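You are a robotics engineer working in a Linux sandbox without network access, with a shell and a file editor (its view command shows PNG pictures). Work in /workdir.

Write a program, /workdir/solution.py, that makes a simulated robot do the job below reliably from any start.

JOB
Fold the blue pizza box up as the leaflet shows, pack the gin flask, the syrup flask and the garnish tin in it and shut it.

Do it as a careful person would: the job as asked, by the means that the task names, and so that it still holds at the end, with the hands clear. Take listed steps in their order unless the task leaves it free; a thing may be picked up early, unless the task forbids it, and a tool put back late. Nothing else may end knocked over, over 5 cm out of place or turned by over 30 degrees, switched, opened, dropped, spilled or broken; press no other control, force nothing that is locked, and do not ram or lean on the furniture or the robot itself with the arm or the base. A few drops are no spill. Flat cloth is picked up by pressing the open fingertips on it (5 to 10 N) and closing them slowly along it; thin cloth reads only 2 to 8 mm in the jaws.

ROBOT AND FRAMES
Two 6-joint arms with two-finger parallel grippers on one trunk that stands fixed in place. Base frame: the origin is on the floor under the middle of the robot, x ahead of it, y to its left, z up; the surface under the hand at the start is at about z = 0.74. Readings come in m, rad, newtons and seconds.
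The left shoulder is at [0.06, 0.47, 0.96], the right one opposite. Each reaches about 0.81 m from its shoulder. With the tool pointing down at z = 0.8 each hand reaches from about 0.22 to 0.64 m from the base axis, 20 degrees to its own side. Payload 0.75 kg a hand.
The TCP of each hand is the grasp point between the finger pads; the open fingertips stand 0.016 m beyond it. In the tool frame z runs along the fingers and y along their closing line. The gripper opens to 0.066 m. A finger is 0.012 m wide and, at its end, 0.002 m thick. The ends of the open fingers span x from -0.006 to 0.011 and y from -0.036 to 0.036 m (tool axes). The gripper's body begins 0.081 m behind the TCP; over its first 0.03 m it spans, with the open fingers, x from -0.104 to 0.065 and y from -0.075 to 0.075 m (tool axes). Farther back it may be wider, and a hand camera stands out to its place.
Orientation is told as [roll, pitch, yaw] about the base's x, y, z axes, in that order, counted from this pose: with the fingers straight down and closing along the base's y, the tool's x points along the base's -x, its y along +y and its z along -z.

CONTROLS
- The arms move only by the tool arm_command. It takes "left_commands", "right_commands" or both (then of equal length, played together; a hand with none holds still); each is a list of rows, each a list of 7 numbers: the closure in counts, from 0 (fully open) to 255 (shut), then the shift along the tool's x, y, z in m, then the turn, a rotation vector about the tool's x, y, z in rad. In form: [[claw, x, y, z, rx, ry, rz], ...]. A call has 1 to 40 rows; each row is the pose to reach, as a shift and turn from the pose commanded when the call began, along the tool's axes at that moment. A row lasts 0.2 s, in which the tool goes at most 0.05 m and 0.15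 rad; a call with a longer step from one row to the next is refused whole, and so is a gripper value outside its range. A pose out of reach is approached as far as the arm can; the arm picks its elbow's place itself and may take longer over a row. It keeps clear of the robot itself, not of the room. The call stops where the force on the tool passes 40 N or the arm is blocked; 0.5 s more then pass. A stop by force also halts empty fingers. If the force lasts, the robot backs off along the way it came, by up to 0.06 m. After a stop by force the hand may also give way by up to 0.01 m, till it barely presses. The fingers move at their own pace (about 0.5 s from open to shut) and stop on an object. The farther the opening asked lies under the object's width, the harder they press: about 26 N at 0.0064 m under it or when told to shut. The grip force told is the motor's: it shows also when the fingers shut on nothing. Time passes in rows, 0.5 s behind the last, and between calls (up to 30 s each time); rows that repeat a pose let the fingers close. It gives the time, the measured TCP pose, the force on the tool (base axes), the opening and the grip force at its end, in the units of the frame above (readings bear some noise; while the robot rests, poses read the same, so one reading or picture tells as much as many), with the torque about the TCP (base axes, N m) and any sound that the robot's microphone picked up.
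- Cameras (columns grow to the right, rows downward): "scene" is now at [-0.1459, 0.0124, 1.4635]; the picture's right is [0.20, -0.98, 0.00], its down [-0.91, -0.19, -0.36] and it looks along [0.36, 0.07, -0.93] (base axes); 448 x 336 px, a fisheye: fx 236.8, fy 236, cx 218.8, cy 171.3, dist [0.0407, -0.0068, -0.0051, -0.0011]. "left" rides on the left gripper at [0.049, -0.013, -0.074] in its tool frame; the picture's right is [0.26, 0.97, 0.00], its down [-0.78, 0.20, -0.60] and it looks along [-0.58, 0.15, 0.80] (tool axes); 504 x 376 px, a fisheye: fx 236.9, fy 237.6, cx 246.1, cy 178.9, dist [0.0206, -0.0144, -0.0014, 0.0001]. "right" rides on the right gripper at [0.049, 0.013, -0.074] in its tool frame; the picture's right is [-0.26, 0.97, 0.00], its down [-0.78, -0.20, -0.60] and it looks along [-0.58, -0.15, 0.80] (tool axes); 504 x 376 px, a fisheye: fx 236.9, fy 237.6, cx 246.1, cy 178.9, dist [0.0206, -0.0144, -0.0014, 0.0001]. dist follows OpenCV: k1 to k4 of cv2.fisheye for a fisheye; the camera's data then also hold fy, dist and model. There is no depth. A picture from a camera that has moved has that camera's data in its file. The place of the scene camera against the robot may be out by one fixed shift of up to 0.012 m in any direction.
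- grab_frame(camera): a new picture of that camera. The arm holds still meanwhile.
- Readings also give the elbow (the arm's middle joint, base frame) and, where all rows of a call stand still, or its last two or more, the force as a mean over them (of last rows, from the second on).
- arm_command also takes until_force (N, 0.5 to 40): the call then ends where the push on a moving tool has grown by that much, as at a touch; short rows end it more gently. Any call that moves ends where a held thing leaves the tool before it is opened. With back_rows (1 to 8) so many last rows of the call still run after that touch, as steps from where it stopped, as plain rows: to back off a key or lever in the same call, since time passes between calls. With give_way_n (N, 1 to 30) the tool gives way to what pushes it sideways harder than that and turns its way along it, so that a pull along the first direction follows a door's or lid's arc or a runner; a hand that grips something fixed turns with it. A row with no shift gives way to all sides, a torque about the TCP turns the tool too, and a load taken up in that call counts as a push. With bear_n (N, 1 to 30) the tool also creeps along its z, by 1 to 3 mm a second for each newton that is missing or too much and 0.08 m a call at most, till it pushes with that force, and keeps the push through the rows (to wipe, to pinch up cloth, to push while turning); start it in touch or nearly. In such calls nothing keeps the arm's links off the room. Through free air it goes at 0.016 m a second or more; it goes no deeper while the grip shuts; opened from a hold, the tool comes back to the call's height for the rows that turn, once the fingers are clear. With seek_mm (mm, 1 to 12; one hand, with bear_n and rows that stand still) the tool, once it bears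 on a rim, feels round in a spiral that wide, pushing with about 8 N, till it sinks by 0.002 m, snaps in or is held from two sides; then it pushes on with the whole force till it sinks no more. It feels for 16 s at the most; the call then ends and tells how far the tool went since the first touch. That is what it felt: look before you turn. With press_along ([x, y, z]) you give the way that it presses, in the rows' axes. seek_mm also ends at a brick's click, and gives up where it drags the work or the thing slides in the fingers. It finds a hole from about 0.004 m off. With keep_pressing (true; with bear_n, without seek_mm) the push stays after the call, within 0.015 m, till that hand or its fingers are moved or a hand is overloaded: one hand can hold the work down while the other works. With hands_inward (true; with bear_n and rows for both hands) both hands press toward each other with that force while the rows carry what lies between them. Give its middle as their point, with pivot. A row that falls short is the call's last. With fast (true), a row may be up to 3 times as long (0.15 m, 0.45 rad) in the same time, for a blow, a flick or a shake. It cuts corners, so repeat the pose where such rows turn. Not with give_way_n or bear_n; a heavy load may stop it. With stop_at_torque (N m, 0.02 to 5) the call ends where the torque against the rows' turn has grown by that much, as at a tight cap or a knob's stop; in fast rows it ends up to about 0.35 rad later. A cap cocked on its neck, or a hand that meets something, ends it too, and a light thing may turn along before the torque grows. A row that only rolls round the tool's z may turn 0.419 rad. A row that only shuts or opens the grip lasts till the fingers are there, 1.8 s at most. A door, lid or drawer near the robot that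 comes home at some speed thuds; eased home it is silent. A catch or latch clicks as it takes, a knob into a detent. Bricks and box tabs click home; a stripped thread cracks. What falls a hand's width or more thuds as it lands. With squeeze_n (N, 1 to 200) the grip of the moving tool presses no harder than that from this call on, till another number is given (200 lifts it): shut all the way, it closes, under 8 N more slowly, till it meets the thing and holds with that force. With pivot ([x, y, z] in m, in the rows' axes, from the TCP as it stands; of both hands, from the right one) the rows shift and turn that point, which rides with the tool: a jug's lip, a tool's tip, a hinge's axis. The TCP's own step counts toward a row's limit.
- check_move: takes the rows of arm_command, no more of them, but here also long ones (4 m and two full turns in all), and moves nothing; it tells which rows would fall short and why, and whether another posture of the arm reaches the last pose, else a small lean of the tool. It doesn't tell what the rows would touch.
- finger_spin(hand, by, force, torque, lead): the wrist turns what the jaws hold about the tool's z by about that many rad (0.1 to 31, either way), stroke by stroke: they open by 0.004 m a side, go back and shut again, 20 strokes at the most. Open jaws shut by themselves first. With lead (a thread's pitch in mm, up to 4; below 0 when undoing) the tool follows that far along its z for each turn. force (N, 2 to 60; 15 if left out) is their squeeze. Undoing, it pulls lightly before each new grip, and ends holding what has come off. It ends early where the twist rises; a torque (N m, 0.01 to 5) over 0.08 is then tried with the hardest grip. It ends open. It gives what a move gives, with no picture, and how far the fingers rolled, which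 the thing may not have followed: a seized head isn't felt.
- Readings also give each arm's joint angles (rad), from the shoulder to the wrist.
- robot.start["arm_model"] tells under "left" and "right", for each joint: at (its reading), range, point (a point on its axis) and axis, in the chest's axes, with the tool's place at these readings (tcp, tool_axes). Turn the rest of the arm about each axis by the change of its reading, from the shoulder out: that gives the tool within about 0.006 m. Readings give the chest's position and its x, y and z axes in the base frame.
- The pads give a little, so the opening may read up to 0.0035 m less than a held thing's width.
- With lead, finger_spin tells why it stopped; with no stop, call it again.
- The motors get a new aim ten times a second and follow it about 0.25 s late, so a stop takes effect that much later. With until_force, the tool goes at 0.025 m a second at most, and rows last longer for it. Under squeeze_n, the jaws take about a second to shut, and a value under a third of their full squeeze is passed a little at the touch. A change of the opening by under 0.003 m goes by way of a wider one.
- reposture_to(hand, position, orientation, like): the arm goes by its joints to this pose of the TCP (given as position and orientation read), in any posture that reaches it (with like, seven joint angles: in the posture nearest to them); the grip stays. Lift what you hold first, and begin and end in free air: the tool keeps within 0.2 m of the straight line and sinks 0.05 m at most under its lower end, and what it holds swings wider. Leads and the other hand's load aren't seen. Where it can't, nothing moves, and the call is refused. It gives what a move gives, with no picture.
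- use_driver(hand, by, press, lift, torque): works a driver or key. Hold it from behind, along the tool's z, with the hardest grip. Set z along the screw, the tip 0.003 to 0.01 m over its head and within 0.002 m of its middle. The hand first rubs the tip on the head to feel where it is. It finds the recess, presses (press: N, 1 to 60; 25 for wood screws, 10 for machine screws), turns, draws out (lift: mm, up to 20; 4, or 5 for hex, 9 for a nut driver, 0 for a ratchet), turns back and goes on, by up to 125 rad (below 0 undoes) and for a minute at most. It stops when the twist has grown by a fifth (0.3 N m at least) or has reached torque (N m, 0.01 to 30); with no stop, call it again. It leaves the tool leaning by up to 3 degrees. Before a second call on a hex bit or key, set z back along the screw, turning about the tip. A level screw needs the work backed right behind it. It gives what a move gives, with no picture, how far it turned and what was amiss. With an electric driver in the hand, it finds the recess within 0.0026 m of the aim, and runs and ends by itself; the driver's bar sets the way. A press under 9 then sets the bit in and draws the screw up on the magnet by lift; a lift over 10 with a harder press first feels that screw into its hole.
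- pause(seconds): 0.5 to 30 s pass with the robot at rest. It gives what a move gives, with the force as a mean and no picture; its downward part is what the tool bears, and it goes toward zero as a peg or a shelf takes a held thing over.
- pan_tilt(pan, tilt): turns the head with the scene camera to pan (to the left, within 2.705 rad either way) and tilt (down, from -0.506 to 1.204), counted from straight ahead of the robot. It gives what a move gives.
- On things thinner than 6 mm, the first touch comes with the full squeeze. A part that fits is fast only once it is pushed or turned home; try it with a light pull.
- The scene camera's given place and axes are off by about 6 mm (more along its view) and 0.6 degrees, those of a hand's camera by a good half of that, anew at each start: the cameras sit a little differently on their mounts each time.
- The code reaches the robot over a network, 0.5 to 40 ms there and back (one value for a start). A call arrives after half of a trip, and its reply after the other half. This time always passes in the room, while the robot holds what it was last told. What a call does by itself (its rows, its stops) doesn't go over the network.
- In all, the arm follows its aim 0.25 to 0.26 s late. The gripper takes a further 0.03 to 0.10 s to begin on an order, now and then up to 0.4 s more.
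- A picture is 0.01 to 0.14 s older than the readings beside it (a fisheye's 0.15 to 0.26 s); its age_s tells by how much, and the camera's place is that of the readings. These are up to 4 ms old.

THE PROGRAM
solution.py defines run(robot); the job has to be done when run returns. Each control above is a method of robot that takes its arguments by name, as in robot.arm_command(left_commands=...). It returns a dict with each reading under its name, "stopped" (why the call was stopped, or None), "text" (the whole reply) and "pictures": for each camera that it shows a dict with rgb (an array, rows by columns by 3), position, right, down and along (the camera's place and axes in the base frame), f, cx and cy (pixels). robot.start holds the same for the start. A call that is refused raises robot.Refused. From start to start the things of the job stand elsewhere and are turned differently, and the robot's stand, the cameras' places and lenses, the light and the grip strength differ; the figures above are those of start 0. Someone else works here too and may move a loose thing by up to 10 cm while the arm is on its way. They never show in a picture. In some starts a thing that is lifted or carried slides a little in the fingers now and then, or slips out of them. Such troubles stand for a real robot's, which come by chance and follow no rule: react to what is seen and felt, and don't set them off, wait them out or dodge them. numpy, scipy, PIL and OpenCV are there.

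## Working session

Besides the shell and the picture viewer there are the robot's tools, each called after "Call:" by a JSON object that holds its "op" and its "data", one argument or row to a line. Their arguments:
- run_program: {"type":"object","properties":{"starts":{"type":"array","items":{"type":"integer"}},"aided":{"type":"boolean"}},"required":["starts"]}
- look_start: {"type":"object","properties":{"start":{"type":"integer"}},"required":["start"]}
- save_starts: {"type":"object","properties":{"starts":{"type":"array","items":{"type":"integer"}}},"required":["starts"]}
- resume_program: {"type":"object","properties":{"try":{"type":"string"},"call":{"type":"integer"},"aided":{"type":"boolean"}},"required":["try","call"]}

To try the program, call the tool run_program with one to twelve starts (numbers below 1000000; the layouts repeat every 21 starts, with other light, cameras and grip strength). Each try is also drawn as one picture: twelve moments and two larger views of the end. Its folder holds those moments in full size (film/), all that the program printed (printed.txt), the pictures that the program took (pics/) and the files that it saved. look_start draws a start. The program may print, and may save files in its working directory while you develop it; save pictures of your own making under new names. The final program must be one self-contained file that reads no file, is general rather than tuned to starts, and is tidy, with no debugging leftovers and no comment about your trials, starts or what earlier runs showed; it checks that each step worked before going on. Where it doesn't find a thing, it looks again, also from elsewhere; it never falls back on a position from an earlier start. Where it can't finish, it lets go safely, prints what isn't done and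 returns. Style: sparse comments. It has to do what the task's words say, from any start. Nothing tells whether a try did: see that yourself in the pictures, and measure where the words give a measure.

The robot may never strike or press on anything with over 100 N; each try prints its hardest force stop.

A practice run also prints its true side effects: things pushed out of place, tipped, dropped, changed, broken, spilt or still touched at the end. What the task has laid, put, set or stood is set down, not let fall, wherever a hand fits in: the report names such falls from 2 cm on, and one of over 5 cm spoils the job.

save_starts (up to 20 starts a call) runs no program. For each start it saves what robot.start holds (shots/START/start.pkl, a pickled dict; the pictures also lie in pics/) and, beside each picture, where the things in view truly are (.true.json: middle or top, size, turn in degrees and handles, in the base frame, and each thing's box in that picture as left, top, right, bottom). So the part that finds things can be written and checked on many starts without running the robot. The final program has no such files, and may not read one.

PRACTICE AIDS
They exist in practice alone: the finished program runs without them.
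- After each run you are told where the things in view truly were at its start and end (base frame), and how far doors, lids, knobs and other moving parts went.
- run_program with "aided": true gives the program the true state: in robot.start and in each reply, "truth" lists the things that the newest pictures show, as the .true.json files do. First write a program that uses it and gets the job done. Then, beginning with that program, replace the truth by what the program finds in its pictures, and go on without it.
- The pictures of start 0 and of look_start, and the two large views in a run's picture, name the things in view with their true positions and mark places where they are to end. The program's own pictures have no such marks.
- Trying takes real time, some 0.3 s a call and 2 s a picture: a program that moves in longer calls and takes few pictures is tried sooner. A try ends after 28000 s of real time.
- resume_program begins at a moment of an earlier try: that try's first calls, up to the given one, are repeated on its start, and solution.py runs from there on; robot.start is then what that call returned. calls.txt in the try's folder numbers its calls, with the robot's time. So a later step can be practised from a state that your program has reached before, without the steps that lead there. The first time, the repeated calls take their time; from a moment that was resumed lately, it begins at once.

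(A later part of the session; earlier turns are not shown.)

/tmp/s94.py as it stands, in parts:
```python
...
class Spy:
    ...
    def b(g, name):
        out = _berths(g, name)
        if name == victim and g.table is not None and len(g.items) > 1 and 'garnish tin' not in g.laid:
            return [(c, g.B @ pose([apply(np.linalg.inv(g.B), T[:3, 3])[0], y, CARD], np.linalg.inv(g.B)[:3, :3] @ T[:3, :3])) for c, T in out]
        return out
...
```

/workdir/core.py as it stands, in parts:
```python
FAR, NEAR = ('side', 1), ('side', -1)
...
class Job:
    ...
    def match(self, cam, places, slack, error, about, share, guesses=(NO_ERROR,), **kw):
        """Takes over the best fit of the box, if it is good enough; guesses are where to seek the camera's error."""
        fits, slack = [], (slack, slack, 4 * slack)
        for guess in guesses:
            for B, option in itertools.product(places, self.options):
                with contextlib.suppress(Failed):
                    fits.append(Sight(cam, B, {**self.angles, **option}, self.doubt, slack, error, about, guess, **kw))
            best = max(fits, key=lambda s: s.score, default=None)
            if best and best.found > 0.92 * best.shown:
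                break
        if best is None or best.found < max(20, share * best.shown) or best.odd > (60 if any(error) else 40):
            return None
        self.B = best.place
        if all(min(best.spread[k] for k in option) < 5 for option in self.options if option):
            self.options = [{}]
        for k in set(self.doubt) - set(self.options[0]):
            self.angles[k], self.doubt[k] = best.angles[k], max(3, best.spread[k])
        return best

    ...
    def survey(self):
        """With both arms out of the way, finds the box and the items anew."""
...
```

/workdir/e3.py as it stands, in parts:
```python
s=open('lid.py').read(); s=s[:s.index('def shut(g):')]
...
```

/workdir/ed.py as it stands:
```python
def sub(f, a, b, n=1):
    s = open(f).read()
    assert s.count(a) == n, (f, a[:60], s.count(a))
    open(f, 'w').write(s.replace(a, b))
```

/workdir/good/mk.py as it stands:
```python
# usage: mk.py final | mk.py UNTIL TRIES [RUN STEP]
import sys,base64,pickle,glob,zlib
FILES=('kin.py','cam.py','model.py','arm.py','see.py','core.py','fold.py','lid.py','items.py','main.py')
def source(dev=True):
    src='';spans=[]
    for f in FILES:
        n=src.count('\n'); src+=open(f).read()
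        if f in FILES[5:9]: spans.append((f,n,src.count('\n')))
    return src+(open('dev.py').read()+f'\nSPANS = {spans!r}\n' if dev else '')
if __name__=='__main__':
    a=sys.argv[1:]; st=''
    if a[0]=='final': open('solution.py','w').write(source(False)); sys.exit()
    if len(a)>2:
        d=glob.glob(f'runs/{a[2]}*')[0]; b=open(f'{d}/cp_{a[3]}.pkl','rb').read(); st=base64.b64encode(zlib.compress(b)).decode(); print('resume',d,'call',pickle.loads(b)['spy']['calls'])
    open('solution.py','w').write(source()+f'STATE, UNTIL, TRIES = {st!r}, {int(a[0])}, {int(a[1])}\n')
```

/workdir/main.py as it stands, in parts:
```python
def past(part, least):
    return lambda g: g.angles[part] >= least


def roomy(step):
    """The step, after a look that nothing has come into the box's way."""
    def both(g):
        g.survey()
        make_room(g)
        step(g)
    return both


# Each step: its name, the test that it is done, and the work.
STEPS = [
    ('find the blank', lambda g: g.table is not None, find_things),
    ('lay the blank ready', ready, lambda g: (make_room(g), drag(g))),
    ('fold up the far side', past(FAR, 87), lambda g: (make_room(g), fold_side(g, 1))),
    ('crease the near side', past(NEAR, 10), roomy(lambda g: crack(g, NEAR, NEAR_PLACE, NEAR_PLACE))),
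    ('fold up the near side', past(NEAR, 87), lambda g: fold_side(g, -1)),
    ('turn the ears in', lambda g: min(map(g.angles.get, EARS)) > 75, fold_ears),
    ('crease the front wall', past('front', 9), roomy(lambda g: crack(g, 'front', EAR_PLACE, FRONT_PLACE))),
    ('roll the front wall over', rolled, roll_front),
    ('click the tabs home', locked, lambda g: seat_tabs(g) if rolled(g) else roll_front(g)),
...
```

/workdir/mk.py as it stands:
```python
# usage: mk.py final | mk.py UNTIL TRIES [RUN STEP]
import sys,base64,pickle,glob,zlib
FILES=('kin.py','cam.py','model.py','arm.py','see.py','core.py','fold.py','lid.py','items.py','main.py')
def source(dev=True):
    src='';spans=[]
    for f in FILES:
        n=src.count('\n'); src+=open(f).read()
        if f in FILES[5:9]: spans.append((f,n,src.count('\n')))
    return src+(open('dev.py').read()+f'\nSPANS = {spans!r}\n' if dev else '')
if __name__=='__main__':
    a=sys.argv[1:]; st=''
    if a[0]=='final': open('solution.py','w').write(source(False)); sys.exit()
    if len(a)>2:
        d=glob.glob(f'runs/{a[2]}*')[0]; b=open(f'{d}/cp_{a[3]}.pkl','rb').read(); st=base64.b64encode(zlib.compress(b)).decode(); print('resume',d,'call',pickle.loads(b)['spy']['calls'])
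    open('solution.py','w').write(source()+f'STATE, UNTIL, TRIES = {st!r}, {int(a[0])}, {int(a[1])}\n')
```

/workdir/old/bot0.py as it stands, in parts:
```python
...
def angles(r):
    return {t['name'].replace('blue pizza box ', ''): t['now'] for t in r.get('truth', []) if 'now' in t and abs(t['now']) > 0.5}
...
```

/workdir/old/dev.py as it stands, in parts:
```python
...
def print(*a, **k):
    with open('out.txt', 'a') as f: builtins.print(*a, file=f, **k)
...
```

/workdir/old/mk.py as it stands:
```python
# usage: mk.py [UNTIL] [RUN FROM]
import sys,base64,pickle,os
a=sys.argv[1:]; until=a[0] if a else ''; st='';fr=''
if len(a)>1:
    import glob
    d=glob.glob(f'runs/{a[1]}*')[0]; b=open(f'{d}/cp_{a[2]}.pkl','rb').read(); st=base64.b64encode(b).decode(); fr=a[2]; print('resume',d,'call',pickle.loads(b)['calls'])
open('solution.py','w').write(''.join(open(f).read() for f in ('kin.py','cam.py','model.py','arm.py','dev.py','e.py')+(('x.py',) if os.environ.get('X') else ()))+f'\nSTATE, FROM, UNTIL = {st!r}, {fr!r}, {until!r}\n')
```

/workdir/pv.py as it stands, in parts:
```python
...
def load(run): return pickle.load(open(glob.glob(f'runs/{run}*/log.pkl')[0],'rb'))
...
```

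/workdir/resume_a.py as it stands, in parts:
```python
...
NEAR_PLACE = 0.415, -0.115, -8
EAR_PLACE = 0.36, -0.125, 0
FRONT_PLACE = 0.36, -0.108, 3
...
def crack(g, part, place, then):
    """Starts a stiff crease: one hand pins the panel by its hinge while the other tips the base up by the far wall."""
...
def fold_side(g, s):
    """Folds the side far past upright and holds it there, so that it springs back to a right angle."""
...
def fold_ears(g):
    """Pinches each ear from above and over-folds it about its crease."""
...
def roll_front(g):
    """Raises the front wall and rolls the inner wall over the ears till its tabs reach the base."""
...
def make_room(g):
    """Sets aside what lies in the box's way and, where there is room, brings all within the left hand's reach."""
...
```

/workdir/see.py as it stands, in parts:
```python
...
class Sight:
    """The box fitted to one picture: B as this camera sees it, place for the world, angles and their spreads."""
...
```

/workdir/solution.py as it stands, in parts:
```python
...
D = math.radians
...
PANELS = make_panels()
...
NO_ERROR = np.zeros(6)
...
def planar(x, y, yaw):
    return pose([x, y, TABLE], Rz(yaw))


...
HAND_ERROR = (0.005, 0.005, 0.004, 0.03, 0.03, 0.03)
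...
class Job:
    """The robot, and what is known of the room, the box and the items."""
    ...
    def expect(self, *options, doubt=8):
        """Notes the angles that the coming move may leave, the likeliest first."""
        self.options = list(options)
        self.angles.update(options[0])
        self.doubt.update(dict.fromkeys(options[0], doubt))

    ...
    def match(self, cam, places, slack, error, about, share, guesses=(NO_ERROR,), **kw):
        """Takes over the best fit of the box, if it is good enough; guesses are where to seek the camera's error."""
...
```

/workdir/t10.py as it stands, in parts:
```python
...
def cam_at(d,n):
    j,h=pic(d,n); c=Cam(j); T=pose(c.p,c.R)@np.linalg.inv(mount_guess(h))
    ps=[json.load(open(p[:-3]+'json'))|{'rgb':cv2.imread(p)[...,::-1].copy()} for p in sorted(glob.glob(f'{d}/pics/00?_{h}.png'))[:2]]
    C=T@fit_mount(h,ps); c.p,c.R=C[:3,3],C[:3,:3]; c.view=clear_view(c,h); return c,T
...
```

```bash
cd /workdir && python3 - <<'E'
from ed import sub
sub('core.py',"""        fits, slack = [], (slack, slack, 4 * slack)
        for guess in guesses:
            for B, option in itertools.product(places, self.options):
                with contextlib.suppress(Failed):
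                    fits.append(Sight(cam, B, {**self.angles, **option}, self.doubt, slack, error, about, guess, **kw))
""","""        fits, slack = {}, (slack, slack, 4 * slack)
        for guess in guesses:
            for B, option in itertools.product(places, self.options):
                with contextlib.suppress(Failed):
                    fits[Sight(cam, B, {**self.angles, **option}, self.doubt, slack, error, about, guess, **kw)] = option
""")
sub('core.py',"""        if all(min(best.spread[k] for k in option) < 5 for option in self.options if option):
""","""        presumed = max((s.score for s in fits if fits[s] is self.options[0]), default=best.score)
        if best.score > presumed + 20 or all(min(best.spread[k] for k in option) < 5 for option in self.options if option):
""")
sub('main.py',"""def roomy(step):
    \"\"\"The step, after a look that nothing has come into the box's way.\"\"\"
    def both(g):
        g.survey()
        make_room(g)
        step(g)
    return both
""","""def crease(g, part):
    \"\"\"Starts the panel's crease, after a look that nothing has come into the box's way.\"\"\"
    g.survey()
    make_room(g)
    crack(g, part, *((NEAR_PLACE, NEAR_PLACE) if part == NEAR else (EAR_PLACE, FRONT_PLACE)))


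def fold_far(g):
    make_room(g)
    fold_side(g, 1)
""")
sub('main.py',"""# Each step: its name, the test that it is done, and the work.
""","""# Each step: its name, the test that it is done, and the work, which goes back to a fold that has not held.
""")
sub('main.py',"""past(FAR, 87), lambda g: (make_room(g), fold_side(g, 1))),""","""past(FAR, 87), fold_far),""")
sub('main.py',"""roomy(lambda g: crack(g, NEAR, NEAR_PLACE, NEAR_PLACE))),""","""lambda g: crease(g, NEAR) if g.angles[FAR] > 75 else fold_far(g)),""")
sub('main.py',"""lambda g: fold_side(g, -1)),""","""lambda g: fold_side(g, -1) if g.angles[NEAR] > 6 else crease(g, NEAR)),""")
sub('main.py',"""> 75, fold_ears),""","""> 75, lambda g: fold_ears(g) if g.angles[NEAR] > 75 else fold_side(g, -1)),""")
sub('main.py',"""roomy(lambda g: crack(g, 'front', EAR_PLACE, FRONT_PLACE))),""","""lambda g: crease(g, 'front')),""")
sub('main.py',"""rolled, roll_front),""","""rolled, lambda g: roll_front(g) if g.angles['front'] > 5 else crease(g, 'front')),""")
E
sed -n 1,45p main.py; for d in 2024 2029 2039; do echo $d; cat runs/101_start$d/printed.txt | cut -c1-160; done; cat arm.py
```

```text
def past(part, least):
    return lambda g: g.angles[part] >= least


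def crease(g, part):
    """Starts the panel's crease, after a look that nothing has come into the box's way."""
    g.survey()
    make_room(g)
    crack(g, part, *((NEAR_PLACE, NEAR_PLACE) if part == NEAR else (EAR_PLACE, FRONT_PLACE)))


def fold_far(g):
    make_room(g)
    fold_side(g, 1)


# Each step: its name, the test that it is done, and the work, which goes back to a fold that has not held.
STEPS = [
    ('find the blank', lambda g: g.table is not None, find_things),
    ('lay the blank ready', ready, lambda g: (make_room(g), drag(g))),
    ('fold up the far side', past(FAR, 87), fold_far),
    ('crease the near side', past(NEAR, 10), lambda g: crease(g, NEAR) if g.angles[FAR] > 75 else fold_far(g)),
    ('fold up the near side', past(NEAR, 87), lambda g: fold_side(g, -1) if g.angles[NEAR] > 6 else crease(g, NEAR)),
    ('turn the ears in', lambda g: min(map(g.angles.get, EARS)) > 75, lambda g: fold_ears(g) if g.angles[NEAR] > 75 else fold_side(g, -1)),
    ('crease the front wall', past('front', 9), lambda g: crease(g, 'front')),
    ('roll the front wall over', rolled, lambda g: roll_front(g) if g.angles['front'] > 5 else crease(g, 'front')),
    ('click the tabs home', locked, lambda g: seat_tabs(g) if rolled(g) else roll_front(g)),
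    ('fold up the back wall', past('back', 25), fold_back),
    ('fold the far wing', past(('wing', 1), 44), lambda g: fold_wing(g, 1)),
    ('fold the near wing', past(('wing', -1), 44), lambda g: fold_wing(g, -1)),
    ('fold the flap', past('flap', 55), fold_flap),
    ('set the flap', past('flap', 85), flatten_flap),
    *[('pack the ' + name, functools.partial(packed, name=name), functools.partial(pack, name=name)) for name in ITEMS],
    ('keep the items clear of the flap', lambda g: not astray(g), lambda g: pack(g, astray(g)[0])),
    ('tuck the wings in', tucked, tuck_wings),
    ('shut the lid', lambda g: swing(g) > 178.5, lambda g: shut(g) if tucked(g) else tuck_wings(g)),
]


def attempt(g, what, done, step):
    """Tries the step till it is seen done, starting afresh from a new look after each mishap."""
    trouble = None
    for _ in range(8):
2024
Could not lay the blank ready this time: the left hand missed its hold.
The box is folded, packed and shut.
2029
Could not pack the syrup flask this time: the syrup flask slipped from the fingers.
Could not shut the lid this time: the flap stands on the wall.
The box is folded, packed and shut.
2039
The box is folded, packed and shut.


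TABLE = 0.74
OPEN = 0.066
# For each joint: the lag by friction and by weight in rad, and how it gives in rad per N m.
FRICTION = np.array([3, 20, 9, 5, 5, 5]) / 1000
SAG = np.array([0, 14, -2, 0, 12, 0]) / 1000
YIELD = np.array([5.5, 3.5, 2.3, 10, 8, 40]) / 1000
LOW = np.array([-3.0, -1.75, 0.25, -3.0, -1.8, -3.0])
HIGH = np.array([3.0, 1.18, 3.0, 3.0, 2.15, 3.0])
PARK = {'left': pose([0.26, 0.27, 1.1], R0), 'right': pose([0.25, -0.42, 1.08], R0)}


class Failed(Exception):
    pass


def blend(A, B, k):
    return pose(A[:3, 3] + (B[:3, 3] - A[:3, 3]) * k, A[:3, :3] @ expR(logR(A[:3, :3].T @ B[:3, :3]) * k))


def apart(A, B):
    return np.linalg.norm(A[:3, 3] - B[:3, 3]), np.linalg.norm(logR(A[:3, :3].T @ B[:3, :3]))


def up(dz):
    return pose([0, 0, dz])


def claw(opening):
    return int(round(255 * (1 - np.clip(opening / OPEN, 0, 1))))


def hand(tip, R, y=0.0):
    """The TCP pose that puts a fingertip, y mm along the closing line, at tip (mm)."""
    return pose(np.array(tip) / 1000 - R @ [0.0035, y / 1000, 0.016], R)


def aim(heading, roll=0, pitch=0):
    """Fingers down, closing along the heading; roll leans the hand along that line, pitch across it."""
    return Rz(D(heading - 90)) @ R0 @ Rx(-D(roll)) @ Ry(-D(pitch))


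def axes(y, z):
    y = np.array(y, float) / np.linalg.norm(y)
    z = z - y * (y @ z)
    z /= np.linalg.norm(z)
    return np.c_[np.cross(y, z), y, z]


def effort(h, T, spare=0.1):
    """How awkward the pose is for the arm; infinite where it cannot be held."""
    q = ik(h, T)
    if q is None or (q < LOW + spare).any() or (q > HIGH - spare).any() or q[4] < 0.25:
        return math.inf
    d = np.linalg.norm(T[:3, 3] - T[:3, 2] * L3 - shoulder(h))
    return (max(0, d - 0.55) / 0.02) ** 2 + (max(0, 0.33 - d) / 0.04) ** 2 + 0.1 * q[5] ** 2 if d < 0.595 else math.inf


def drawn_in(h, T):
    w = T[:3, 3] - T[:3, 2] * L3 - shoulder(h)
    k = min(1, math.sqrt(max(0.0, 0.597 ** 2 - w[2] ** 2)) / math.hypot(*w[:2]))
    return pose(w * [k - 1, k - 1, 0]) @ T


class Arm:
    """One arm: keeps the commanded pose and leads the joints by their friction and sag."""

    def __init__(self, rig, h):
        self.rig, self.h = rig, h
        self.trim, self.errors = np.zeros(6), []
        self.sync()
        self.sent = fk(h, self.q - SAG / 2)
        self.grip = claw(self.opening())
        self.mount = mount_guess(h)
        self.finger(0)

    def sync(self):
        self.want = self.sent = self.read()
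        told = joints(self.rig.last, self.h)
        solved = ik(self.h, self.want, told)
        self.q = told if solved is None else solved
        self.lead, self.force = np.zeros(6), np.zeros(3)

    def finger(self, y):
        """Names the fingertip that works next, by its place on the closing line in mm."""
        self.spot = np.array([0.0035, y / 1000, 0.016])

    def read(self):
        r = self.rig.last
        return pose(r[self.h + '_position'], rpy2R(r[self.h + '_orientation']))

    def tip(self, frame):
        return apply(np.linalg.inv(frame) @ self.read(), self.spot) * 1000

    def opening(self):
        return self.rig.last[self.h + '_opening']

    def squeeze(self):
        return self.rig.last[self.h + '_grasp_force']

    def parked(self):
        return apart(self.want, PARK[self.h])[0] < 0.02

    def likely_error(self):
        """The error of the readings that the camera showed in the nearest posture so far."""
        return min(self.errors, key=lambda seen: np.linalg.norm(seen[0] - self.q), default=(0, NO_ERROR))[1]

    def solve(self, T, near=None):
        q = ik(self.h, T, self.q if near is None else near)
        return q if q is not None and (q > LOW).all() and (q < HIGH).all() else None

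    def strain(self, q, force):
        """How far the joints give when the fingertip pushes with this force."""
        R, J = fk(self.h, q, True)
        return YIELD * (J.T @ np.r_[force, np.cross(R @ self.spot, force)])

    def command(self):
        return fk(self.h, self.q + self.lead * FRICTION - SAG + self.trim + self.strain(self.q, self.force))

    def check(self, poses):
        start, q = self.want, self.q
        for T in poses:
            for k in np.linspace(0, 1, 9)[1:]:
                q = self.solve(blend(start, T, k), q)
                if q is None:
                    raise Failed('the %s hand cannot reach %s' % (self.h, np.round(T[:3, 3], 3)))
            start = T

    def plan(self, T, opening, push, step, turn):
        """Commanded poses and claw values along the straight way to T."""
        out, start, F0, F = [], self.want, self.force, np.array(push, float)
        d, a = apart(start, T)
        n = max(1, math.ceil(max(d / step, a / turn, np.linalg.norm(F - F0) / 4) - 1e-6))
        self.grip = self.grip if opening is None else claw(opening)
        for k in range(1, n + 1):
            q = ik(self.h, blend(start, T, k / n), self.q)
            self.lead = np.clip(self.lead + (q - self.q) / 0.003 + self.strain(q, (F - F0) / n) / 0.006, -1, 1)
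            self.q, self.force = q, F0 + (F - F0) * k / n
            out.append((self.command(), self.grip))
        self.want = T
        return out

    def spaced(self, plan):
        out, last = [], self.sent
        for C, grip in plan:
            d, a = apart(last, C)
            n = max(1, math.ceil(max(d / 0.048, a / 0.145)))
            out += [(blend(last, C, k / n), grip) for k in range(1, n + 1)]
            last = C
        return out

    def rows(self, plan):
        inv = np.linalg.inv(self.sent)
        self.sent = plan[-1][0]
        return [[grip, *map(float, (inv @ C)[:3, 3]), *map(float, logR((inv @ C)[:3, :3]))] for C, grip in plan]

    def move(self, *poses, opening=None, push=(0, 0, 0), step=0.03, turn=0.1, hold=0):
        self.check(poses)
        opening, push = (v if isinstance(v, list) else [v] * len(poses) for v in (opening, push))
        plan = [row for leg in zip(poses, opening, push) for row in self.plan(*leg, step, turn)]
        play({self: plan + plan[-1:] * hold})

    def go(self, T, opening=None, clear=0.05):
        """Rises, crosses by the joints above all that stands in the way, and comes down to T."""
        H = cv2.dilate(self.rig.heights(), np.ones((9, 9)))
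        q1 = ik(self.h, T)
        if q1 is None:
            raise Failed('the %s hand cannot reach %s' % (self.h, np.round(T[:3, 3], 3)))
        n = 1 + int(np.abs(q1 - self.q).max() / 0.14)
        way = [fk(self.h, q) for q in np.linspace(self.q, q1, 3 * n + 1)]
        least = [P[2, 3] + max(0.02 - clearance(H, P, OPEN), TABLE + clear - apply(P, [0, 0, 0.016])[2]) for P in way]
        way = [drawn_in(self.h, up(max(0, z - P[2, 3])) @ P) for P, z in zip(way, maximum_filter1d(least, 5))][::3]
        self.move(*way, T, opening=[None] + [opening] * (n + 1), step=0.04, turn=0.14)

    def rise(self, dz=0.03):
        self.move(up(dz) @ self.want, step=0.012)

    def jaws(self, opening, hold=2):
        self.grip = claw(opening)
        play({self: [(self.sent, self.grip)] * hold})

    def pinch(self, least=0.001, most=0.006):
        self.jaws(0, 4)
        if not least < self.opening() < most:
            raise Failed('the %s hand missed its hold' % self.h)

    def rest(self):
        """Drops the lead: the joints' friction keeps the pose and the push."""
        self.lead = np.zeros(6)
        play({self: [(self.command(), self.grip)]})

    def settle(self, T, tol=0.0015):
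        """Goes to T in free air and takes out what the readings show is left."""
        self.move(T, step=0.02)
        for _ in range(3):
            now = self.read()
            d, a = apart(now, T)
            if d < tol and a < 6 * tol:
                break
            q = ik(self.h, now, self.q)
            sent = ik(self.h, self.sent, q)
            self.trim = np.clip(sent - q + SAG - self.lead * FRICTION, -0.025, 0.025)
            self.want, self.q = now, q
            self.move(T)

    def camera(self, loaded=False):
        self.rig.pause(0.5)
        cam = Cam(self.rig.frame(self.h))
        C = self.read() @ self.mount
        cam.p, cam.R = C[:3, 3], C[:3, :3]
        cam.view = clear_view(cam, self.h, self.opening(), loaded)
        return cam


def play(plans):
    """Sends the arms' plans in step. Any stop resets the commanded poses of both arms."""
    rig, forced = next(iter(plans)).rig, 0
    while any(plans.values()):
        plans = {a: a.spaced(plan) for a, plan in plans.items()}
        n = max(map(len, plans.values()))
        plans = {a: [plan[k * len(plan) // n] for k in range(n)] for a, plan in plans.items()}
        r = rig.send(**{a.h + '_commands': a.rows(plan[:40]) for a, plan in plans.items()})
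        stop = r['stopped'] or ''
        row, forced = re.search(r'row (\d+)', stop), forced + ('force' in stop)
        if row and ('held thing' in stop or 'force' in stop and forced < 2):
            # Card that brushes the jaws counts as a lost load, and the joints' friction as force, so the move goes on.
            for a in rig.left, rig.right:
                plans[a] = plans[a][int(row[1]) - 1:] if a in plans else [(a.sent, a.grip)]
                (C, grip), a.sent = plans[a][0], a.read()
                n = 2 + int(apart(a.sent, C)[0] / 0.02)
                plans[a][:0] = [(blend(a.sent, C, k / n), grip) for k in range(1, n)]
        elif stop or 'out of reach' in r['text']:
            for a in rig.left, rig.right:
                a.sync()
            raise Failed(stop or 'an arm was held back')
        else:
            plans = {a: plan[40:] for a, plan in plans.items()}


def together(legs, step=0.01):
    """Moves both arms leg by leg in step; legs maps each arm to its poses and its push."""
    plans = {a: [] for a in legs}
    for a, (poses, _) in legs.items():
        a.check(poses)
    for leg in zip(*(poses for poses, _ in legs.values())):
        parts = [a.plan(T, None, legs[a][1], step, 0.1) for a, T in zip(legs, leg)]
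        n = max(map(len, parts))
        for plan, part in zip(plans.values(), parts):
            plan += [part[k * len(part) // n] for k in range(n)]
    play(plans)
```

```bash
cd /workdir && time python3 dry.py 7 2 15 -u 99 2>&1 | cut -c1-250
```

```text
7
   t 832 calls 327 cpu 5 {}
2
   t 854 calls 340 cpu 6 {}
15
   t 885 calls 352 cpu 6 {}
real	0m16.996s
user	0m17.396s
sys	0m0.091s
```

```bash
cd /workdir && cat > t16.py <<'E'
from t10 import *
import pickle,glob
d='runs/101_start2031'
for n in (249,275):
    g=Job.__new__(Job); g.B=planar(0.36,-0.142,D(-9)); g.angles=dict.fromkeys(PANELS,0.0); g.doubt={}; g.options=[{}]
    g.expect({FAR:92},{FAR:70},{FAR:40},{FAR:10})
    for e in 1,-1: g.angles['ear',1,e],g.doubt['ear',1,e]=-28,14
    c,T=cam_at(d,n); b=g.match(c,[g.B],0.005,HAND_ERROR,T[:3,3],0.65,(NO_ERROR,NO_ERROR))
    print(n,b and (b.found,b.shown),g.options,round(g.angles[FAR]),g.doubt)
lo={}
for f in sorted(glob.glob('runs/08[0-9]_*/log.pkl')+glob.glob('runs/09*/log.pkl')):
    for e in pickle.load(open(f,'rb')):
        if e.get('fit'):
            for k,least in (FAR,85),(NEAR,85),(NEAR,11),('front',9):
                t=e['true'].get(k,0)
                if least<t<(100 if least>50 else 30) and k in e['args']['doubt']: lo.setdefault((k,least),[]).append(round(e['fit'][1][k]))
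for k,v in lo.items(): print(k,len(v),sorted(v)[:8])
E
cat pv.py | head -8; python3 t16.py; python3 mk.py final; python3 -m pyflakes solution.py 2>/dev/null; python3 -c "import solution; print('ok')"; awk 'length>140' solution.py | wc -l
```

```text
# usage: pv.py RUN scale cols call... : logged pictures with fit (yellow) / prior (magenta); suffix n = no overlay
import sys,glob,pickle,zlib
from mk import source
exec(source(False)+open('draw.py').read())
def load(run): return pickle.load(open(glob.glob(f'runs/{run}*/log.pkl')[0],'rb'))
def cam_of(e):
    c=Cam.__new__(Cam); vars(c).update(e['cam']); c.rgb=cv2.imdecode(c.rgb,1); c.view=np.frombuffer(zlib.decompress(c.view),np.uint8).reshape(c.rgb.shape[:2]).astype(np.float32); return c
fr=lambda B,a:{k:B@F for k,F in panel_frames(a).items()}
249 (113, 112) [{}] 19 {('side', 1): np.float64(5.491417589625448), ('ear', 1, 1): np.float64(14.0), ('ear', 1, -1): np.float64(3.1648903278495437)}
275 (110, 121) [{}] 26 {('side', 1): 3, ('ear', 1, 1): np.float64(14.0), ('ear', 1, -1): 3}
(('side', 1), 85) 731 [79, 79, 79, 80, 81, 81, 81, 81]
(('side', -1), 11) 81 [15, 16, 16, 16, 16, 17, 17, 17]
(('side', -1), 85) 513 [86, 86, 86, 87, 87, 87, 87, 87]
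('front', 9) 81 [13, 13, 14, 14, 14, 14, 14, 14]
ok
0
```

```bash
cd /workdir && sed -i 's/g.angles\[FAR\] > 75/g.angles[FAR] > 70/; s/g.angles\[NEAR\] > 75/g.angles[NEAR] > 70/' main.py && python3 mk.py final && python3 -c "import solution; print(len(solution.STEPS))" && diff good/final_101.py solution.py; mkdir -p good/src102 && cp kin.py cam.py model.py arm.py see.py core.py fold.py lid.py items.py main.py good/src102/ && cp solution.py good/final_102.py
```

```text
20
909c909
<         fits, slack = [], (slack, slack, 4 * slack)
---
>         fits, slack = {}, (slack, slack, 4 * slack)
913c913
<                     fits.append(Sight(cam, B, {**self.angles, **option}, self.doubt, slack, error, about, guess, **kw))
---
>                     fits[Sight(cam, B, {**self.angles, **option}, self.doubt, slack, error, about, guess, **kw)] = option
920c920,921
<         if all(min(best.spread[k] for k in option) < 5 for option in self.options if option):
---
>         presumed = max((s.score for s in fits if fits[s] is self.options[0]), default=best.score)
>         if best.score > presumed + 20 or all(min(best.spread[k] for k in option) < 5 for option in self.options if option):
1959,1965c1960,1969
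< def roomy(step):
<     """The step, after a look that nothing has come into the box's way."""
<     def both(g):
<         g.survey()
<         make_room(g)
<         step(g)
<     return both
---
> def crease(g, part):
>     """Starts the panel's crease, after a look that nothing has come into the box's way."""
>     g.survey()
>     make_room(g)
>     crack(g, part, *((NEAR_PLACE, NEAR_PLACE) if part == NEAR else (EAR_PLACE, FRONT_PLACE)))
> 
> 
> def fold_far(g):
>     make_room(g)
>     fold_side(g, 1)
1968c1972
< # Each step: its name, the test that it is done, and the work.
---
> # Each step: its name, the test that it is done, and the work, which goes back to a fold that has not held.
1972,1977c1976,1981
<     ('fold up the far side', past(FAR, 87), lambda g: (make_room(g), fold_side(g, 1))),
<     ('crease the near side', past(NEAR, 10), roomy(lambda g: crack(g, NEAR, NEAR_PLACE, NEAR_PLACE))),
<     ('fold up the near side', past(NEAR, 87), lambda g: fold_side(g, -1)),
<     ('turn the ears in', lambda g: min(map(g.angles.get, EARS)) > 75, fold_ears),
<     ('crease the front wall', past('front', 9), roomy(lambda g: crack(g, 'front', EAR_PLACE, FRONT_PLACE))),
<     ('roll the front wall over', rolled, roll_front),
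---
>     ('fold up the far side', past(FAR, 87), fold_far),
>     ('crease the near side', past(NEAR, 10), lambda g: crease(g, NEAR) if g.angles[FAR] > 70 else fold_far(g)),
>     ('fold up the near side', past(NEAR, 87), lambda g: fold_side(g, -1) if g.angles[NEAR] > 6 else crease(g, NEAR)),
>     ('turn the ears in', lambda g: min(map(g.angles.get, EARS)) > 75, lambda g: fold_ears(g) if g.angles[NEAR] > 70 else fold_side(g, -1)),
>     ('crease the front wall', past('front', 9), lambda g: crease(g, 'front')),
>     ('roll the front wall over', rolled, lambda g: roll_front(g) if g.angles['front'] > 5 else crease(g, 'front')),
```

Call:
{"op": "run_program", "data": {
  "starts": [2031,2052,2033,2035,2036,2037,2038,2040,2041,2042,2043,2060]
}}

```text
start 2031: the program ran to its end; ended at 1276 s after 687 calls; force stops 0; side effects: none; picture: runs/102_start2031/film.png
truly, at the start (base frame, m): blue pizza box middle [0.363, -0.332, 0.741], turned 174.0 degrees; gin flask middle [0.411, 0.114, 0.751], turned 103.0 degrees; blue pizza box inside top [0.363, -0.334, 0.743], turned 174.0 degrees; syrup flask middle [0.588, -0.061, 0.751], turned -165.0 degrees; garnish tin middle [0.412, -0.07, 0.752], turned -99.0 degrees; neck sleeve middle [0.49, 0.71, 0.768], turned -90.0 degrees; riser tube middle [0.49, 0.43, 0.831], turned -90.0 degrees; siphon foot middle [0.55, 0.58, 0.751], turned -90.0 degrees; blue pizza box left side middle [0.48, -0.345, 0.741], turned to 0.0 degrees (shut 90.0, open 0.0); blue pizza box front wall middle [0.376, -0.211, 0.741], turned to -0.0 degrees (shut 90.0, open 0.0); blue pizza box left front ear middle [0.492, -0.223, 0.741], turned to -0.0 degrees (shut 90.0, open 0.0); blue pizza box back wall middle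 [0.351, -0.454, 0.741], turned to -0.0 degrees (shut 90.0, open 0.0); blue pizza box left back ear middle [0.467, -0.466, 0.741], turned to 0.0 degrees (shut 90.0, open 0.0); blue pizza box wall top middle [0.379, -0.182, 0.741], turned to -0.0 degrees (shut 90.0, open 0.0); blue pizza box right side middle [0.247, -0.32, 0.741], turned to 0.0 degrees (shut 90.0, open 0.0); soda charger middle [0.49, 0.38, 0.778], turned -90.0 degrees
truly, at the end (base frame, m): blue pizza box middle [0.364, -0.038, 0.741], turned 179.0 degrees; blue pizza box inside top [0.364, -0.039, 0.743], turned 179.0 degrees; riser tube middle [0.49, 0.43, 0.831], turned -90.0 degrees; blue pizza box wall top middle [0.365, 0.056, 0.793], turned to 80.9 degrees (shut 90.0, open 0.0); siphon spout middle [0.492, 0.33, 0.778], turned -90.0 degrees; blue pizza box front wall middle [0.366, 0.059, 0.767], turned to 89.5 degrees (shut 90.0, open 0.0); blue pizza box inner wall middle [0.365, 0.052, 0.768], turned to 98.2 degrees (shut 90.0, open 0.0); drying block middle [0.49, 0.38, 0.76], turned -90.0 degrees; blue pizza box back wall middle [0.362, -0.134, 0.767], turned to 90.5 degrees (shut 90.0, open 0.0)
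truly, parts that move: blue pizza box left side turns from 90 (shut) to 0 (open) degrees: 0 at the start, 0 to 160.3 on the way, 90.9 at the end; blue pizza box front wall turns from 90 (shut) to 0 (open) degrees: -0 at the start, -3.8 to 90.5 on the way, 89.5 at the end; blue pizza box left front ear turns from 90 (shut) to 0 (open) degrees: -0 at the start, -76.3 to 141.6 on the way, 89.6 at the end; blue pizza box back wall turns from 90 (shut) to 0 (open) degrees: -0 at the start, -2.6 to 90.6 on the way, 90.5 at the end; blue pizza box left back ear turns from 90 (shut) to 0 (open) degrees: 0 at the start, -76.2 to 155.4 on the way, 92.2 at the end; blue pizza box wall top turns from 90 (shut) to 0 (open) degrees: -0 at the start, -0.2 to 98.3 on the way, 80.9 at the end; blue pizza box right side turns from 90 (shut) to 0 (open) degrees: 0 at the start, 0 to 158 on the way, 89.3 at the end; blue pizza box inner wall turns from 90 (shut) to 0 (open) degrees: 0 at the start, 0 to 110.3 on the way, 98.2 at the end
Could not lay the blank ready this time: the right hand cannot reach [ 0.592 -0.05   0.77 ].
Could not pack the gin flask this time: the left hand missed its hold.
Could not pack the gin flask this time: the box is not where it was.
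The box is folded, packed and shut.

start 2052: the program ran to its end; ended at 1167 s after 618 calls; force stops 4, the hardest at 40 N; side effects: none; picture: runs/102_start2052/film.png
truly, at the start (base frame, m): blue pizza box middle [0.363, -0.332, 0.741], turned 174.0 degrees; gin flask middle [0.411, 0.114, 0.751], turned 103.0 degrees; blue pizza box inside top [0.363, -0.334, 0.743], turned 174.0 degrees; syrup flask middle [0.588, -0.061, 0.751], turned -165.0 degrees; garnish tin middle [0.412, -0.07, 0.752], turned -99.0 degrees; blue pizza box inner wall middle [0.382, -0.154, 0.741], turned to 0.0 degrees (shut 90.0, open 0.0); blue pizza box left side middle [0.48, -0.345, 0.741], turned to 0.0 degrees (shut 90.0, open 0.0); blue pizza box front wall middle [0.376, -0.211, 0.741], turned to -0.0 degrees (shut 90.0, open 0.0); blue pizza box right side middle [0.247, -0.32, 0.741], turned to 0.0 degrees (shut 90.0, open 0.0); blue pizza box back wall middle [0.351, -0.454, 0.741], turned to -0.0 degrees (shut 90.0, open 0.0); blue pizza box wall top middle [0.379, -0.182, 0.741], turned to -0.0 degrees (shut 90.0, open 0.0); blue pizza box left front ear middle [0.492, -0.223, 0.741], turned to -0.0 degrees (shut 90.0, open 0.0); blue pizza box left back ear middle [0.467, -0.466, 0.741], turned to 0.0 degrees (shut 90.0, open 0.0); blue pizza box right front ear middle [0.26, -0.198, 0.741], turned to -0.0 degrees (shut 90.0, open 0.0); blue pizza box right back ear middle [0.234, -0.441, 0.741], turned to 0.0 degrees (shut 90.0, open 0.0); leaflet middle [0.681, -0.395, 0.873], turned -89.0 degrees
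truly, at the end (base frame, m): blue pizza box middle [0.36, -0.035, 0.741], turned -179.0 degrees; blue pizza box inside top [0.36, -0.037, 0.743], turned -179.0 degrees; riser tube middle [0.49, 0.43, 0.831], turned -90.0 degrees; blue pizza box wall top middle [0.359, 0.058, 0.793], turned to 81.8 degrees (shut 90.0, open 0.0); siphon spout middle [0.492, 0.33, 0.778], turned -90.0 degrees; blue pizza box front wall middle [0.359, 0.062, 0.767], turned to 89.5 degrees (shut 90.0, open 0.0); blue pizza box inner wall middle [0.359, 0.054, 0.768], turned to 97.3 degrees (shut 90.0, open 0.0); drying block middle [0.49, 0.38, 0.76], turned -90.0 degrees; blue pizza box back wall middle [0.362, -0.132, 0.767], turned to 90.4 degrees (shut 90.0, open 0.0)
truly, parts that move: blue pizza box inner wall turns from 90 (shut) to 0 (open) degrees: 0 at the start, 0 to 109.2 on the way, 97.3 at the end; blue pizza box left side turns from 90 (shut) to 0 (open) degrees: 0 at the start, 0 to 160.2 on the way, 90.5 at the end; blue pizza box front wall turns from 90 (shut) to 0 (open) degrees: -0 at the start, -3.2 to 90.5 on the way, 89.5 at the end; blue pizza box right side turns from 90 (shut) to 0 (open) degrees: 0 at the start, 0 to 153.5 on the way, 91.4 at the end; blue pizza box back wall turns from 90 (shut) to 0 (open) degrees: -0 at the start, -2.6 to 90.5 on the way, 90.4 at the end; blue pizza box wall top turns from 90 (shut) to 0 (open) degrees: -0 at the start, -0.2 to 98.1 on the way, 81.8 at the end; blue pizza box left front ear turns from 90 (shut) to 0 (open) degrees: -0 at the start, -76 to 143 on the way, 89.6 at the end; blue pizza box left back ear turns from 90 (shut) to 0 (open) degrees: 0 at the start, -75.9 to 156.3 on the way, 92.9 at the end
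Could not lay the blank ready this time: stopped in row 6 (right hand): the force on the tool passed its limit at 40 N (the readings are from after the stop); the commanded pose is now the measured one.
The box is folded, packed and shut.

start 2033: the program ran to its end; ended at 1056 s after 549 calls; force stops 0; side effects: none; picture: runs/102_start2033/film.png
truly, at the start (base frame, m): blue pizza box middle [0.37, -0.305, 0.741], turned -151.0 degrees; gin flask middle [0.338, -0.016, 0.751], turned -109.0 degrees; blue pizza box inside top [0.371, -0.307, 0.743], turned -151.0 degrees; syrup flask middle [0.527, 0.112, 0.751], turned 76.0 degrees; garnish tin middle [0.449, 0.031, 0.752], turned -33.0 degrees; blue pizza box front wall middle [0.311, -0.198, 0.741], turned to -0.0 degrees (shut 90.0, open 0.0); blue pizza box right side middle [0.267, -0.361, 0.741], turned to 0.0 degrees (shut 90.0, open 0.0); blue pizza box left side middle [0.472, -0.249, 0.741], turned to 0.0 degrees (shut 90.0, open 0.0); blue pizza box wall top middle [0.297, -0.173, 0.741], turned to -0.0 degrees (shut 90.0, open 0.0); blue pizza box back wall middle [0.429, -0.412, 0.741], turned to -0.0 degrees (shut 90.0, open 0.0); blue pizza box right front ear middle [0.208, -0.254, 0.741], turned to -0.0 degrees (shut 90.0, open 0.0); blue pizza box inner wall middle [0.283, -0.148, 0.741], turned to 0.0 degrees (shut 90.0, open 0.0); blue pizza box left front ear middle [0.413, -0.141, 0.741], turned to -0.0 degrees (shut 90.0, open 0.0); blue pizza box right back ear middle [0.326, -0.468, 0.741], turned to 0.0 degrees (shut 90.0, open 0.0); blue pizza box left back ear middle [0.531, -0.355, 0.741], turned to 0.0 degrees (shut 90.0, open 0.0); blue pizza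 box lid middle [0.485, -0.515, 0.741], turned to 0.0 degrees (shut 90.0, open 0.0)
truly, at the end (base frame, m): blue pizza box middle [0.358, -0.038, 0.741], turned -178.0 degrees; blue pizza box inside top [0.358, -0.039, 0.743], turned -178.0 degrees; blue pizza box wall top middle [0.356, 0.056, 0.793], turned to 85.6 degrees (shut 90.0, open 0.0); riser tube middle [0.49, 0.48, 0.831], turned -90.0 degrees; siphon spout middle [0.492, 0.38, 0.778], turned -90.0 degrees; blue pizza box front wall middle [0.355, 0.059, 0.767], turned to 89.5 degrees (shut 90.0, open 0.0); blue pizza box inner wall middle [0.356, 0.052, 0.768], turned to 93.5 degrees (shut 90.0, open 0.0); blue pizza box back wall middle [0.361, -0.134, 0.767], turned to 90.5 degrees (shut 90.0, open 0.0); drying block middle [0.49, 0.43, 0.76], turned -90.0 degrees
truly, parts that move: blue pizza box front wall turns from 90 (shut) to 0 (open) degrees: -0 at the start, -5.3 to 90.5 on the way, 89.5 at the end; blue pizza box right side turns from 90 (shut) to 0 (open) degrees: 0 at the start, 0 to 154.8 on the way, 91.4 at the end; blue pizza box left side turns from 90 (shut) to 0 (open) degrees: 0 at the start, 0 to 159.6 on the way, 90 at the end; blue pizza box wall top turns from 90 (shut) to 0 (open) degrees: -0 at the start, -0.1 to 98.3 on the way, 85.6 at the end; blue pizza box back wall turns from 90 (shut) to 0 (open) degrees: -0 at the start, -2.7 to 90.6 on the way, 90.5 at the end; blue pizza box right front ear turns from 90 (shut) to 0 (open) degrees: -0 at the start, -58.1 to 143.5 on the way, 89.6 at the end; blue pizza box inner wall turns from 90 (shut) to 0 (open) degrees: 0 at the start, 0 to 99 on the way, 93.5 at the end; blue pizza box left front ear turns from 90 (shut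) to 0 (open) degrees: -0 at the start, -73.6 to 143.7 on the way, 89.6 at the end
The box is folded, packed and shut.

start 2035: the program ran to its end; ended at 1037 s after 537 calls; force stops 1, the hardest at 40 N; side effects: none; picture: runs/102_start2035/film.png
truly, at the start (base frame, m): blue pizza box middle [0.441, -0.203, 0.741], turned -168.0 degrees; gin flask middle [0.455, 0.112, 0.751], turned -111.0 degrees; blue pizza box inside top [0.442, -0.204, 0.743], turned -168.0 degrees; syrup flask middle [0.427, 0.247, 0.751], turned -171.0 degrees; garnish tin middle [0.605, 0.12, 0.752], turned -20.0 degrees; blue pizza box right front ear middle [0.302, -0.107, 0.741], turned to -0.0 degrees (shut 90.0, open 0.0); blue pizza box right side middle [0.327, -0.227, 0.741], turned to 0.0 degrees (shut 90.0, open 0.0); blue pizza box front wall middle [0.417, -0.083, 0.741], turned to -0.0 degrees (shut 90.0, open 0.0); blue pizza box wall top middle [0.411, -0.055, 0.741], turned to -0.0 degrees (shut 90.0, open 0.0); blue pizza box inner wall middle [0.405, -0.027, 0.741], turned to 0.0 degrees (shut 90.0, open 0.0); blue pizza box right back ear middle [0.352, -0.346, 0.741], turned to 0.0 degrees (shut 90.0, open 0.0); blue pizza box left front ear middle [0.531, -0.059, 0.741], turned to -0.0 degrees (shut 90.0, open 0.0); blue pizza box back wall middle [0.466, -0.322, 0.741], turned to -0.0 degrees (shut 90.0, open 0.0); blue pizza box left side middle [0.556, -0.179, 0.741], turned to 0.0 degrees (shut 90.0, open 0.0); blue pizza box left back ear middle [0.581, -0.298, 0.741], turned to 0.0 degrees (shut 90.0, open 0.0); blue pizza box right lid wing middle [0.386, -0.462, 0.741], turned to 0.0 degrees (shut 90.0, open 0.0)
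truly, at the end (base frame, m): blue pizza box middle [0.366, -0.032, 0.741], turned -178.0 degrees; blue pizza box inside top [0.366, -0.034, 0.743], turned -178.0 degrees; blue pizza box wall top middle [0.363, 0.061, 0.793], turned to 79.9 degrees (shut 90.0, open 0.0); blue pizza box front wall middle [0.363, 0.064, 0.767], turned to 89.5 degrees (shut 90.0, open 0.0); blue pizza box inner wall middle [0.363, 0.057, 0.769], turned to 99.2 degrees (shut 90.0, open 0.0); blue pizza box back wall middle [0.368, -0.129, 0.767], turned to 90.5 degrees (shut 90.0, open 0.0)
truly, parts that move: blue pizza box right front ear turns from 90 (shut) to 0 (open) degrees: -0 at the start, -68.3 to 145 on the way, 89.6 at the end; blue pizza box right side turns from 90 (shut) to 0 (open) degrees: 0 at the start, 0 to 157.9 on the way, 90.2 at the end; blue pizza box front wall turns from 90 (shut) to 0 (open) degrees: -0 at the start, -2.9 to 90.6 on the way, 89.5 at the end; blue pizza box wall top turns from 90 (shut) to 0 (open) degrees: -0 at the start, -0.2 to 98.1 on the way, 79.9 at the end; blue pizza box inner wall turns from 90 (shut) to 0 (open) degrees: 0 at the start, 0 to 110.1 on the way, 99.2 at the end; blue pizza box right back ear turns from 90 (shut) to 0 (open) degrees: 0 at the start, -68.3 to 154.1 on the way, 91.7 at the end; blue pizza box left front ear turns from 90 (shut) to 0 (open) degrees: -0 at the start, -74.7 to 144 on the way, 89.7 at the end; blue pizza box back wall turns from 90 (shut) to 0 (open) degrees: -0 at the start, -2.6 to 90.6 on the way, 90.5 at the end
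The box is folded, packed and shut.

start 2036: the program ran to its end; ended at 1204 s after 658 calls; force stops 0; side effects: none; picture: runs/102_start2036/film.png
truly, at the start (base frame, m): blue pizza box middle [0.388, -0.287, 0.741], turned -159.0 degrees; gin flask middle [0.371, -0.018, 0.751], turned 178.0 degrees; blue pizza box inside top [0.389, -0.288, 0.743], turned -159.0 degrees; syrup flask middle [0.513, -0.073, 0.751], turned -35.0 degrees; garnish tin middle [0.614, -0.066, 0.752], turned -57.0 degrees; blue pizza box back wall middle [0.432, -0.401, 0.741], turned to -0.0 degrees (shut 90.0, open 0.0); blue pizza box left side middle [0.498, -0.245, 0.741], turned to 0.0 degrees (shut 90.0, open 0.0); blue pizza box right side middle [0.279, -0.329, 0.741], turned to 0.0 degrees (shut 90.0, open 0.0); blue pizza box left back ear middle [0.541, -0.359, 0.741], turned to 0.0 degrees (shut 90.0, open 0.0); blue pizza box right back ear middle [0.323, -0.442, 0.741], turned to 0.0 degrees (shut 90.0, open 0.0); blue pizza box front wall middle [0.345, -0.173, 0.741], turned to -0.0 degrees (shut 90.0, open 0.0); blue pizza box wall top middle [0.334, -0.146, 0.741], turned to -0.0 degrees (shut 90.0, open 0.0); blue pizza box left front ear middle [0.454, -0.131, 0.741], turned to -0.0 degrees (shut 90.0, open 0.0); blue pizza box right front ear middle [0.235, -0.214, 0.741], turned to -0.0 degrees (shut 90.0, open 0.0); blue pizza box lid middle [0.474, -0.51, 0.741], turned to 0.0 degrees (shut 90.0, open 0.0); blue pizza box inner wall middle [0.324, -0.119, 0.741], turned to 0.0 degrees (shut 90.0, open 0.0)
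truly, at the end (base frame, m): blue pizza box middle [0.358, -0.027, 0.741], turned -179.0 degrees; blue pizza box inside top [0.358, -0.029, 0.743], turned -179.0 degrees; blue pizza box wall top middle [0.357, 0.066, 0.793], turned to 80.4 degrees (shut 90.0, open 0.0); riser tube middle [0.54, 0.38, 0.831], turned -90.0 degrees; blue pizza box front wall middle [0.357, 0.07, 0.767], turned to 89.5 degrees (shut 90.0, open 0.0); blue pizza box inner wall middle [0.357, 0.062, 0.769], turned to 98.7 degrees (shut 90.0, open 0.0); siphon spout middle [0.542, 0.28, 0.778], turned -90.0 degrees; soda charger middle [0.54, 0.33, 0.778], turned -90.0 degrees; blue pizza box back wall middle [0.36, -0.124, 0.767], turned to 90.5 degrees (shut 90.0, open 0.0); blue pizza box lid middle [0.358, -0.032, 0.789], turned to 91.6 degrees (shut 90.0, open 0.0)
truly, parts that move: blue pizza box back wall turns from 90 (shut) to 0 (open) degrees: -0 at the start, -2.7 to 90.6 on the way, 90.5 at the end; blue pizza box left side turns from 90 (shut) to 0 (open) degrees: 0 at the start, 0 to 159.4 on the way, 89.9 at the end; blue pizza box right side turns from 90 (shut) to 0 (open) degrees: 0 at the start, 0 to 157.7 on the way, 91.1 at the end; blue pizza box left back ear turns from 90 (shut) to 0 (open) degrees: 0 at the start, -73.3 to 155.6 on the way, 92.5 at the end; blue pizza box right back ear turns from 90 (shut) to 0 (open) degrees: 0 at the start, -68 to 155 on the way, 92.1 at the end; blue pizza box front wall turns from 90 (shut) to 0 (open) degrees: -0 at the start, -4.6 to 90.5 on the way, 89.5 at the end; blue pizza box wall top turns from 90 (shut) to 0 (open) degrees: -0 at the start, -0.3 to 98.3 on the way, 80.4 at the end; blue pizza box left front ear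 turns from 90 (shut) to 0 (open) degrees: -0 at the start, -73.3 to 144.4 on the way, 89.6 at the end
Could not crease the front wall this time: the right hand missed its hold.
The box is folded, packed and shut.

start 2037: the program ran to its end; ended at 970 s after 507 calls; force stops 0; side effects: none; picture: runs/102_start2037/film.png
truly, at the start (base frame, m): blue pizza box middle [0.417, -0.132, 0.741], turned 143.0 degrees; gin flask middle [0.437, 0.146, 0.751], turned 98.0 degrees; blue pizza box inside top [0.416, -0.133, 0.743], turned 143.0 degrees; syrup flask middle [0.529, 0.156, 0.751], turned -178.0 degrees; garnish tin middle [0.31, 0.158, 0.752], turned 1.0 degrees; blue pizza box right side middle [0.324, -0.062, 0.741], turned to 0.0 degrees (shut 90.0, open 0.0); blue pizza box right back ear middle [0.251, -0.159, 0.741], turned to 0.0 degrees (shut 90.0, open 0.0); blue pizza box right front ear middle [0.397, 0.036, 0.741], turned to -0.0 degrees (shut 90.0, open 0.0); blue pizza box back wall middle [0.344, -0.23, 0.741], turned to -0.0 degrees (shut 90.0, open 0.0); blue pizza box front wall middle [0.491, -0.034, 0.741], turned to -0.0 degrees (shut 90.0, open 0.0); blue pizza box left side middle [0.511, -0.202, 0.741], turned to 0.0 degrees (shut 90.0, open 0.0); blue pizza box wall top middle [0.508, -0.011, 0.741], turned to -0.0 degrees (shut 90.0, open 0.0); blue pizza box right lid wing middle [0.186, -0.262, 0.741], turned to 0.0 degrees (shut 90.0, open 0.0); blue pizza box inner wall middle [0.525, 0.012, 0.741], turned to -0.0 degrees (shut 90.0, open 0.0); blue pizza box left back ear middle [0.438, -0.299, 0.741], turned to 0.0 degrees (shut 90.0, open 0.0); blue pizza box lid middle [0.274, -0.323, 0.741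], turned to -0.0 degrees (shut 90.0, open 0.0)
truly, at the end (base frame, m): blue pizza box middle [0.358, -0.032, 0.741], turned -179.0 degrees; blue pizza box inside top [0.358, -0.034, 0.743], turned -179.0 degrees; blue pizza box wall top middle [0.356, 0.061, 0.793], turned to 81.1 degrees (shut 90.0, open 0.0); blue pizza box front wall middle [0.356, 0.064, 0.767], turned to 89.5 degrees (shut 90.0, open 0.0); blue pizza box inner wall middle [0.356, 0.057, 0.768], turned to 98.0 degrees (shut 90.0, open 0.0); blue pizza box back wall middle [0.359, -0.129, 0.767], turned to 90.5 degrees (shut 90.0, open 0.0)
truly, parts that move: blue pizza box right side turns from 90 (shut) to 0 (open) degrees: 0 at the start, 0 to 158.6 on the way, 90.1 at the end; blue pizza box right back ear turns from 90 (shut) to 0 (open) degrees: 0 at the start, -70.5 to 154.2 on the way, 91.7 at the end; blue pizza box right front ear turns from 90 (shut) to 0 (open) degrees: -0 at the start, -70.5 to 145.4 on the way, 89.6 at the end; blue pizza box back wall turns from 90 (shut) to 0 (open) degrees: -0 at the start, -2.6 to 90.6 on the way, 90.5 at the end; blue pizza box front wall turns from 90 (shut) to 0 (open) degrees: -0 at the start, -3.1 to 90.5 on the way, 89.5 at the end; blue pizza box left side turns from 90 (shut) to 0 (open) degrees: 0 at the start, 0 to 160 on the way, 89.9 at the end; blue pizza box wall top turns from 90 (shut) to 0 (open) degrees: -0 at the start, -0.1 to 97.5 on the way, 81.1 at the end; blue pizza box right lid wing turns from 90 (shut) to 0 (open) degrees: 0 at the start, 0 to 116 on the way, 88 at the end
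The box is folded, packed and shut.

start 2038: the program ran to its end; ended at 1043 s after 534 calls; force stops 0; side effects: none; picture: runs/102_start2038/film.png
truly, at the start (base frame, m): blue pizza box middle [0.417, -0.133, 0.741], turned -163.0 degrees; gin flask middle [0.307, 0.113, 0.751], turned 31.0 degrees; blue pizza box inside top [0.418, -0.134, 0.743], turned -163.0 degrees; syrup flask middle [0.411, 0.203, 0.751], turned -164.0 degrees; garnish tin middle [0.555, 0.18, 0.752], turned 32.0 degrees; blue pizza box right side middle [0.305, -0.168, 0.741], turned to 0.0 degrees (shut 90.0, open 0.0); blue pizza box inner wall middle [0.363, 0.039, 0.741], turned to 0.0 degrees (shut 90.0, open 0.0); blue pizza box right front ear middle [0.269, -0.051, 0.741], turned to -0.0 degrees (shut 90.0, open 0.0); blue pizza box wall top middle [0.372, 0.012, 0.741], turned to -0.0 degrees (shut 90.0, open 0.0); blue pizza box right back ear middle [0.342, -0.284, 0.741], turned to 0.0 degrees (shut 90.0, open 0.0); blue pizza box front wall middle [0.381, -0.016, 0.741], turned to -0.0 degrees (shut 90.0, open 0.0); blue pizza box back wall middle [0.454, -0.249, 0.741], turned to -0.0 degrees (shut 90.0, open 0.0); blue pizza box left front ear middle [0.492, 0.019, 0.741], turned to -0.0 degrees (shut 90.0, open 0.0); blue pizza box left side middle [0.529, -0.098, 0.741], turned to 0.0 degrees (shut 90.0, open 0.0); blue pizza box right lid wing middle [0.388, -0.396, 0.741], turned to 0.0 degrees (shut 90.0, open 0.0); blue pizza box left back ear middle [0.565, -0.214, 0.741], turned to 0.0 degrees (shut 90.0, open 0.0)
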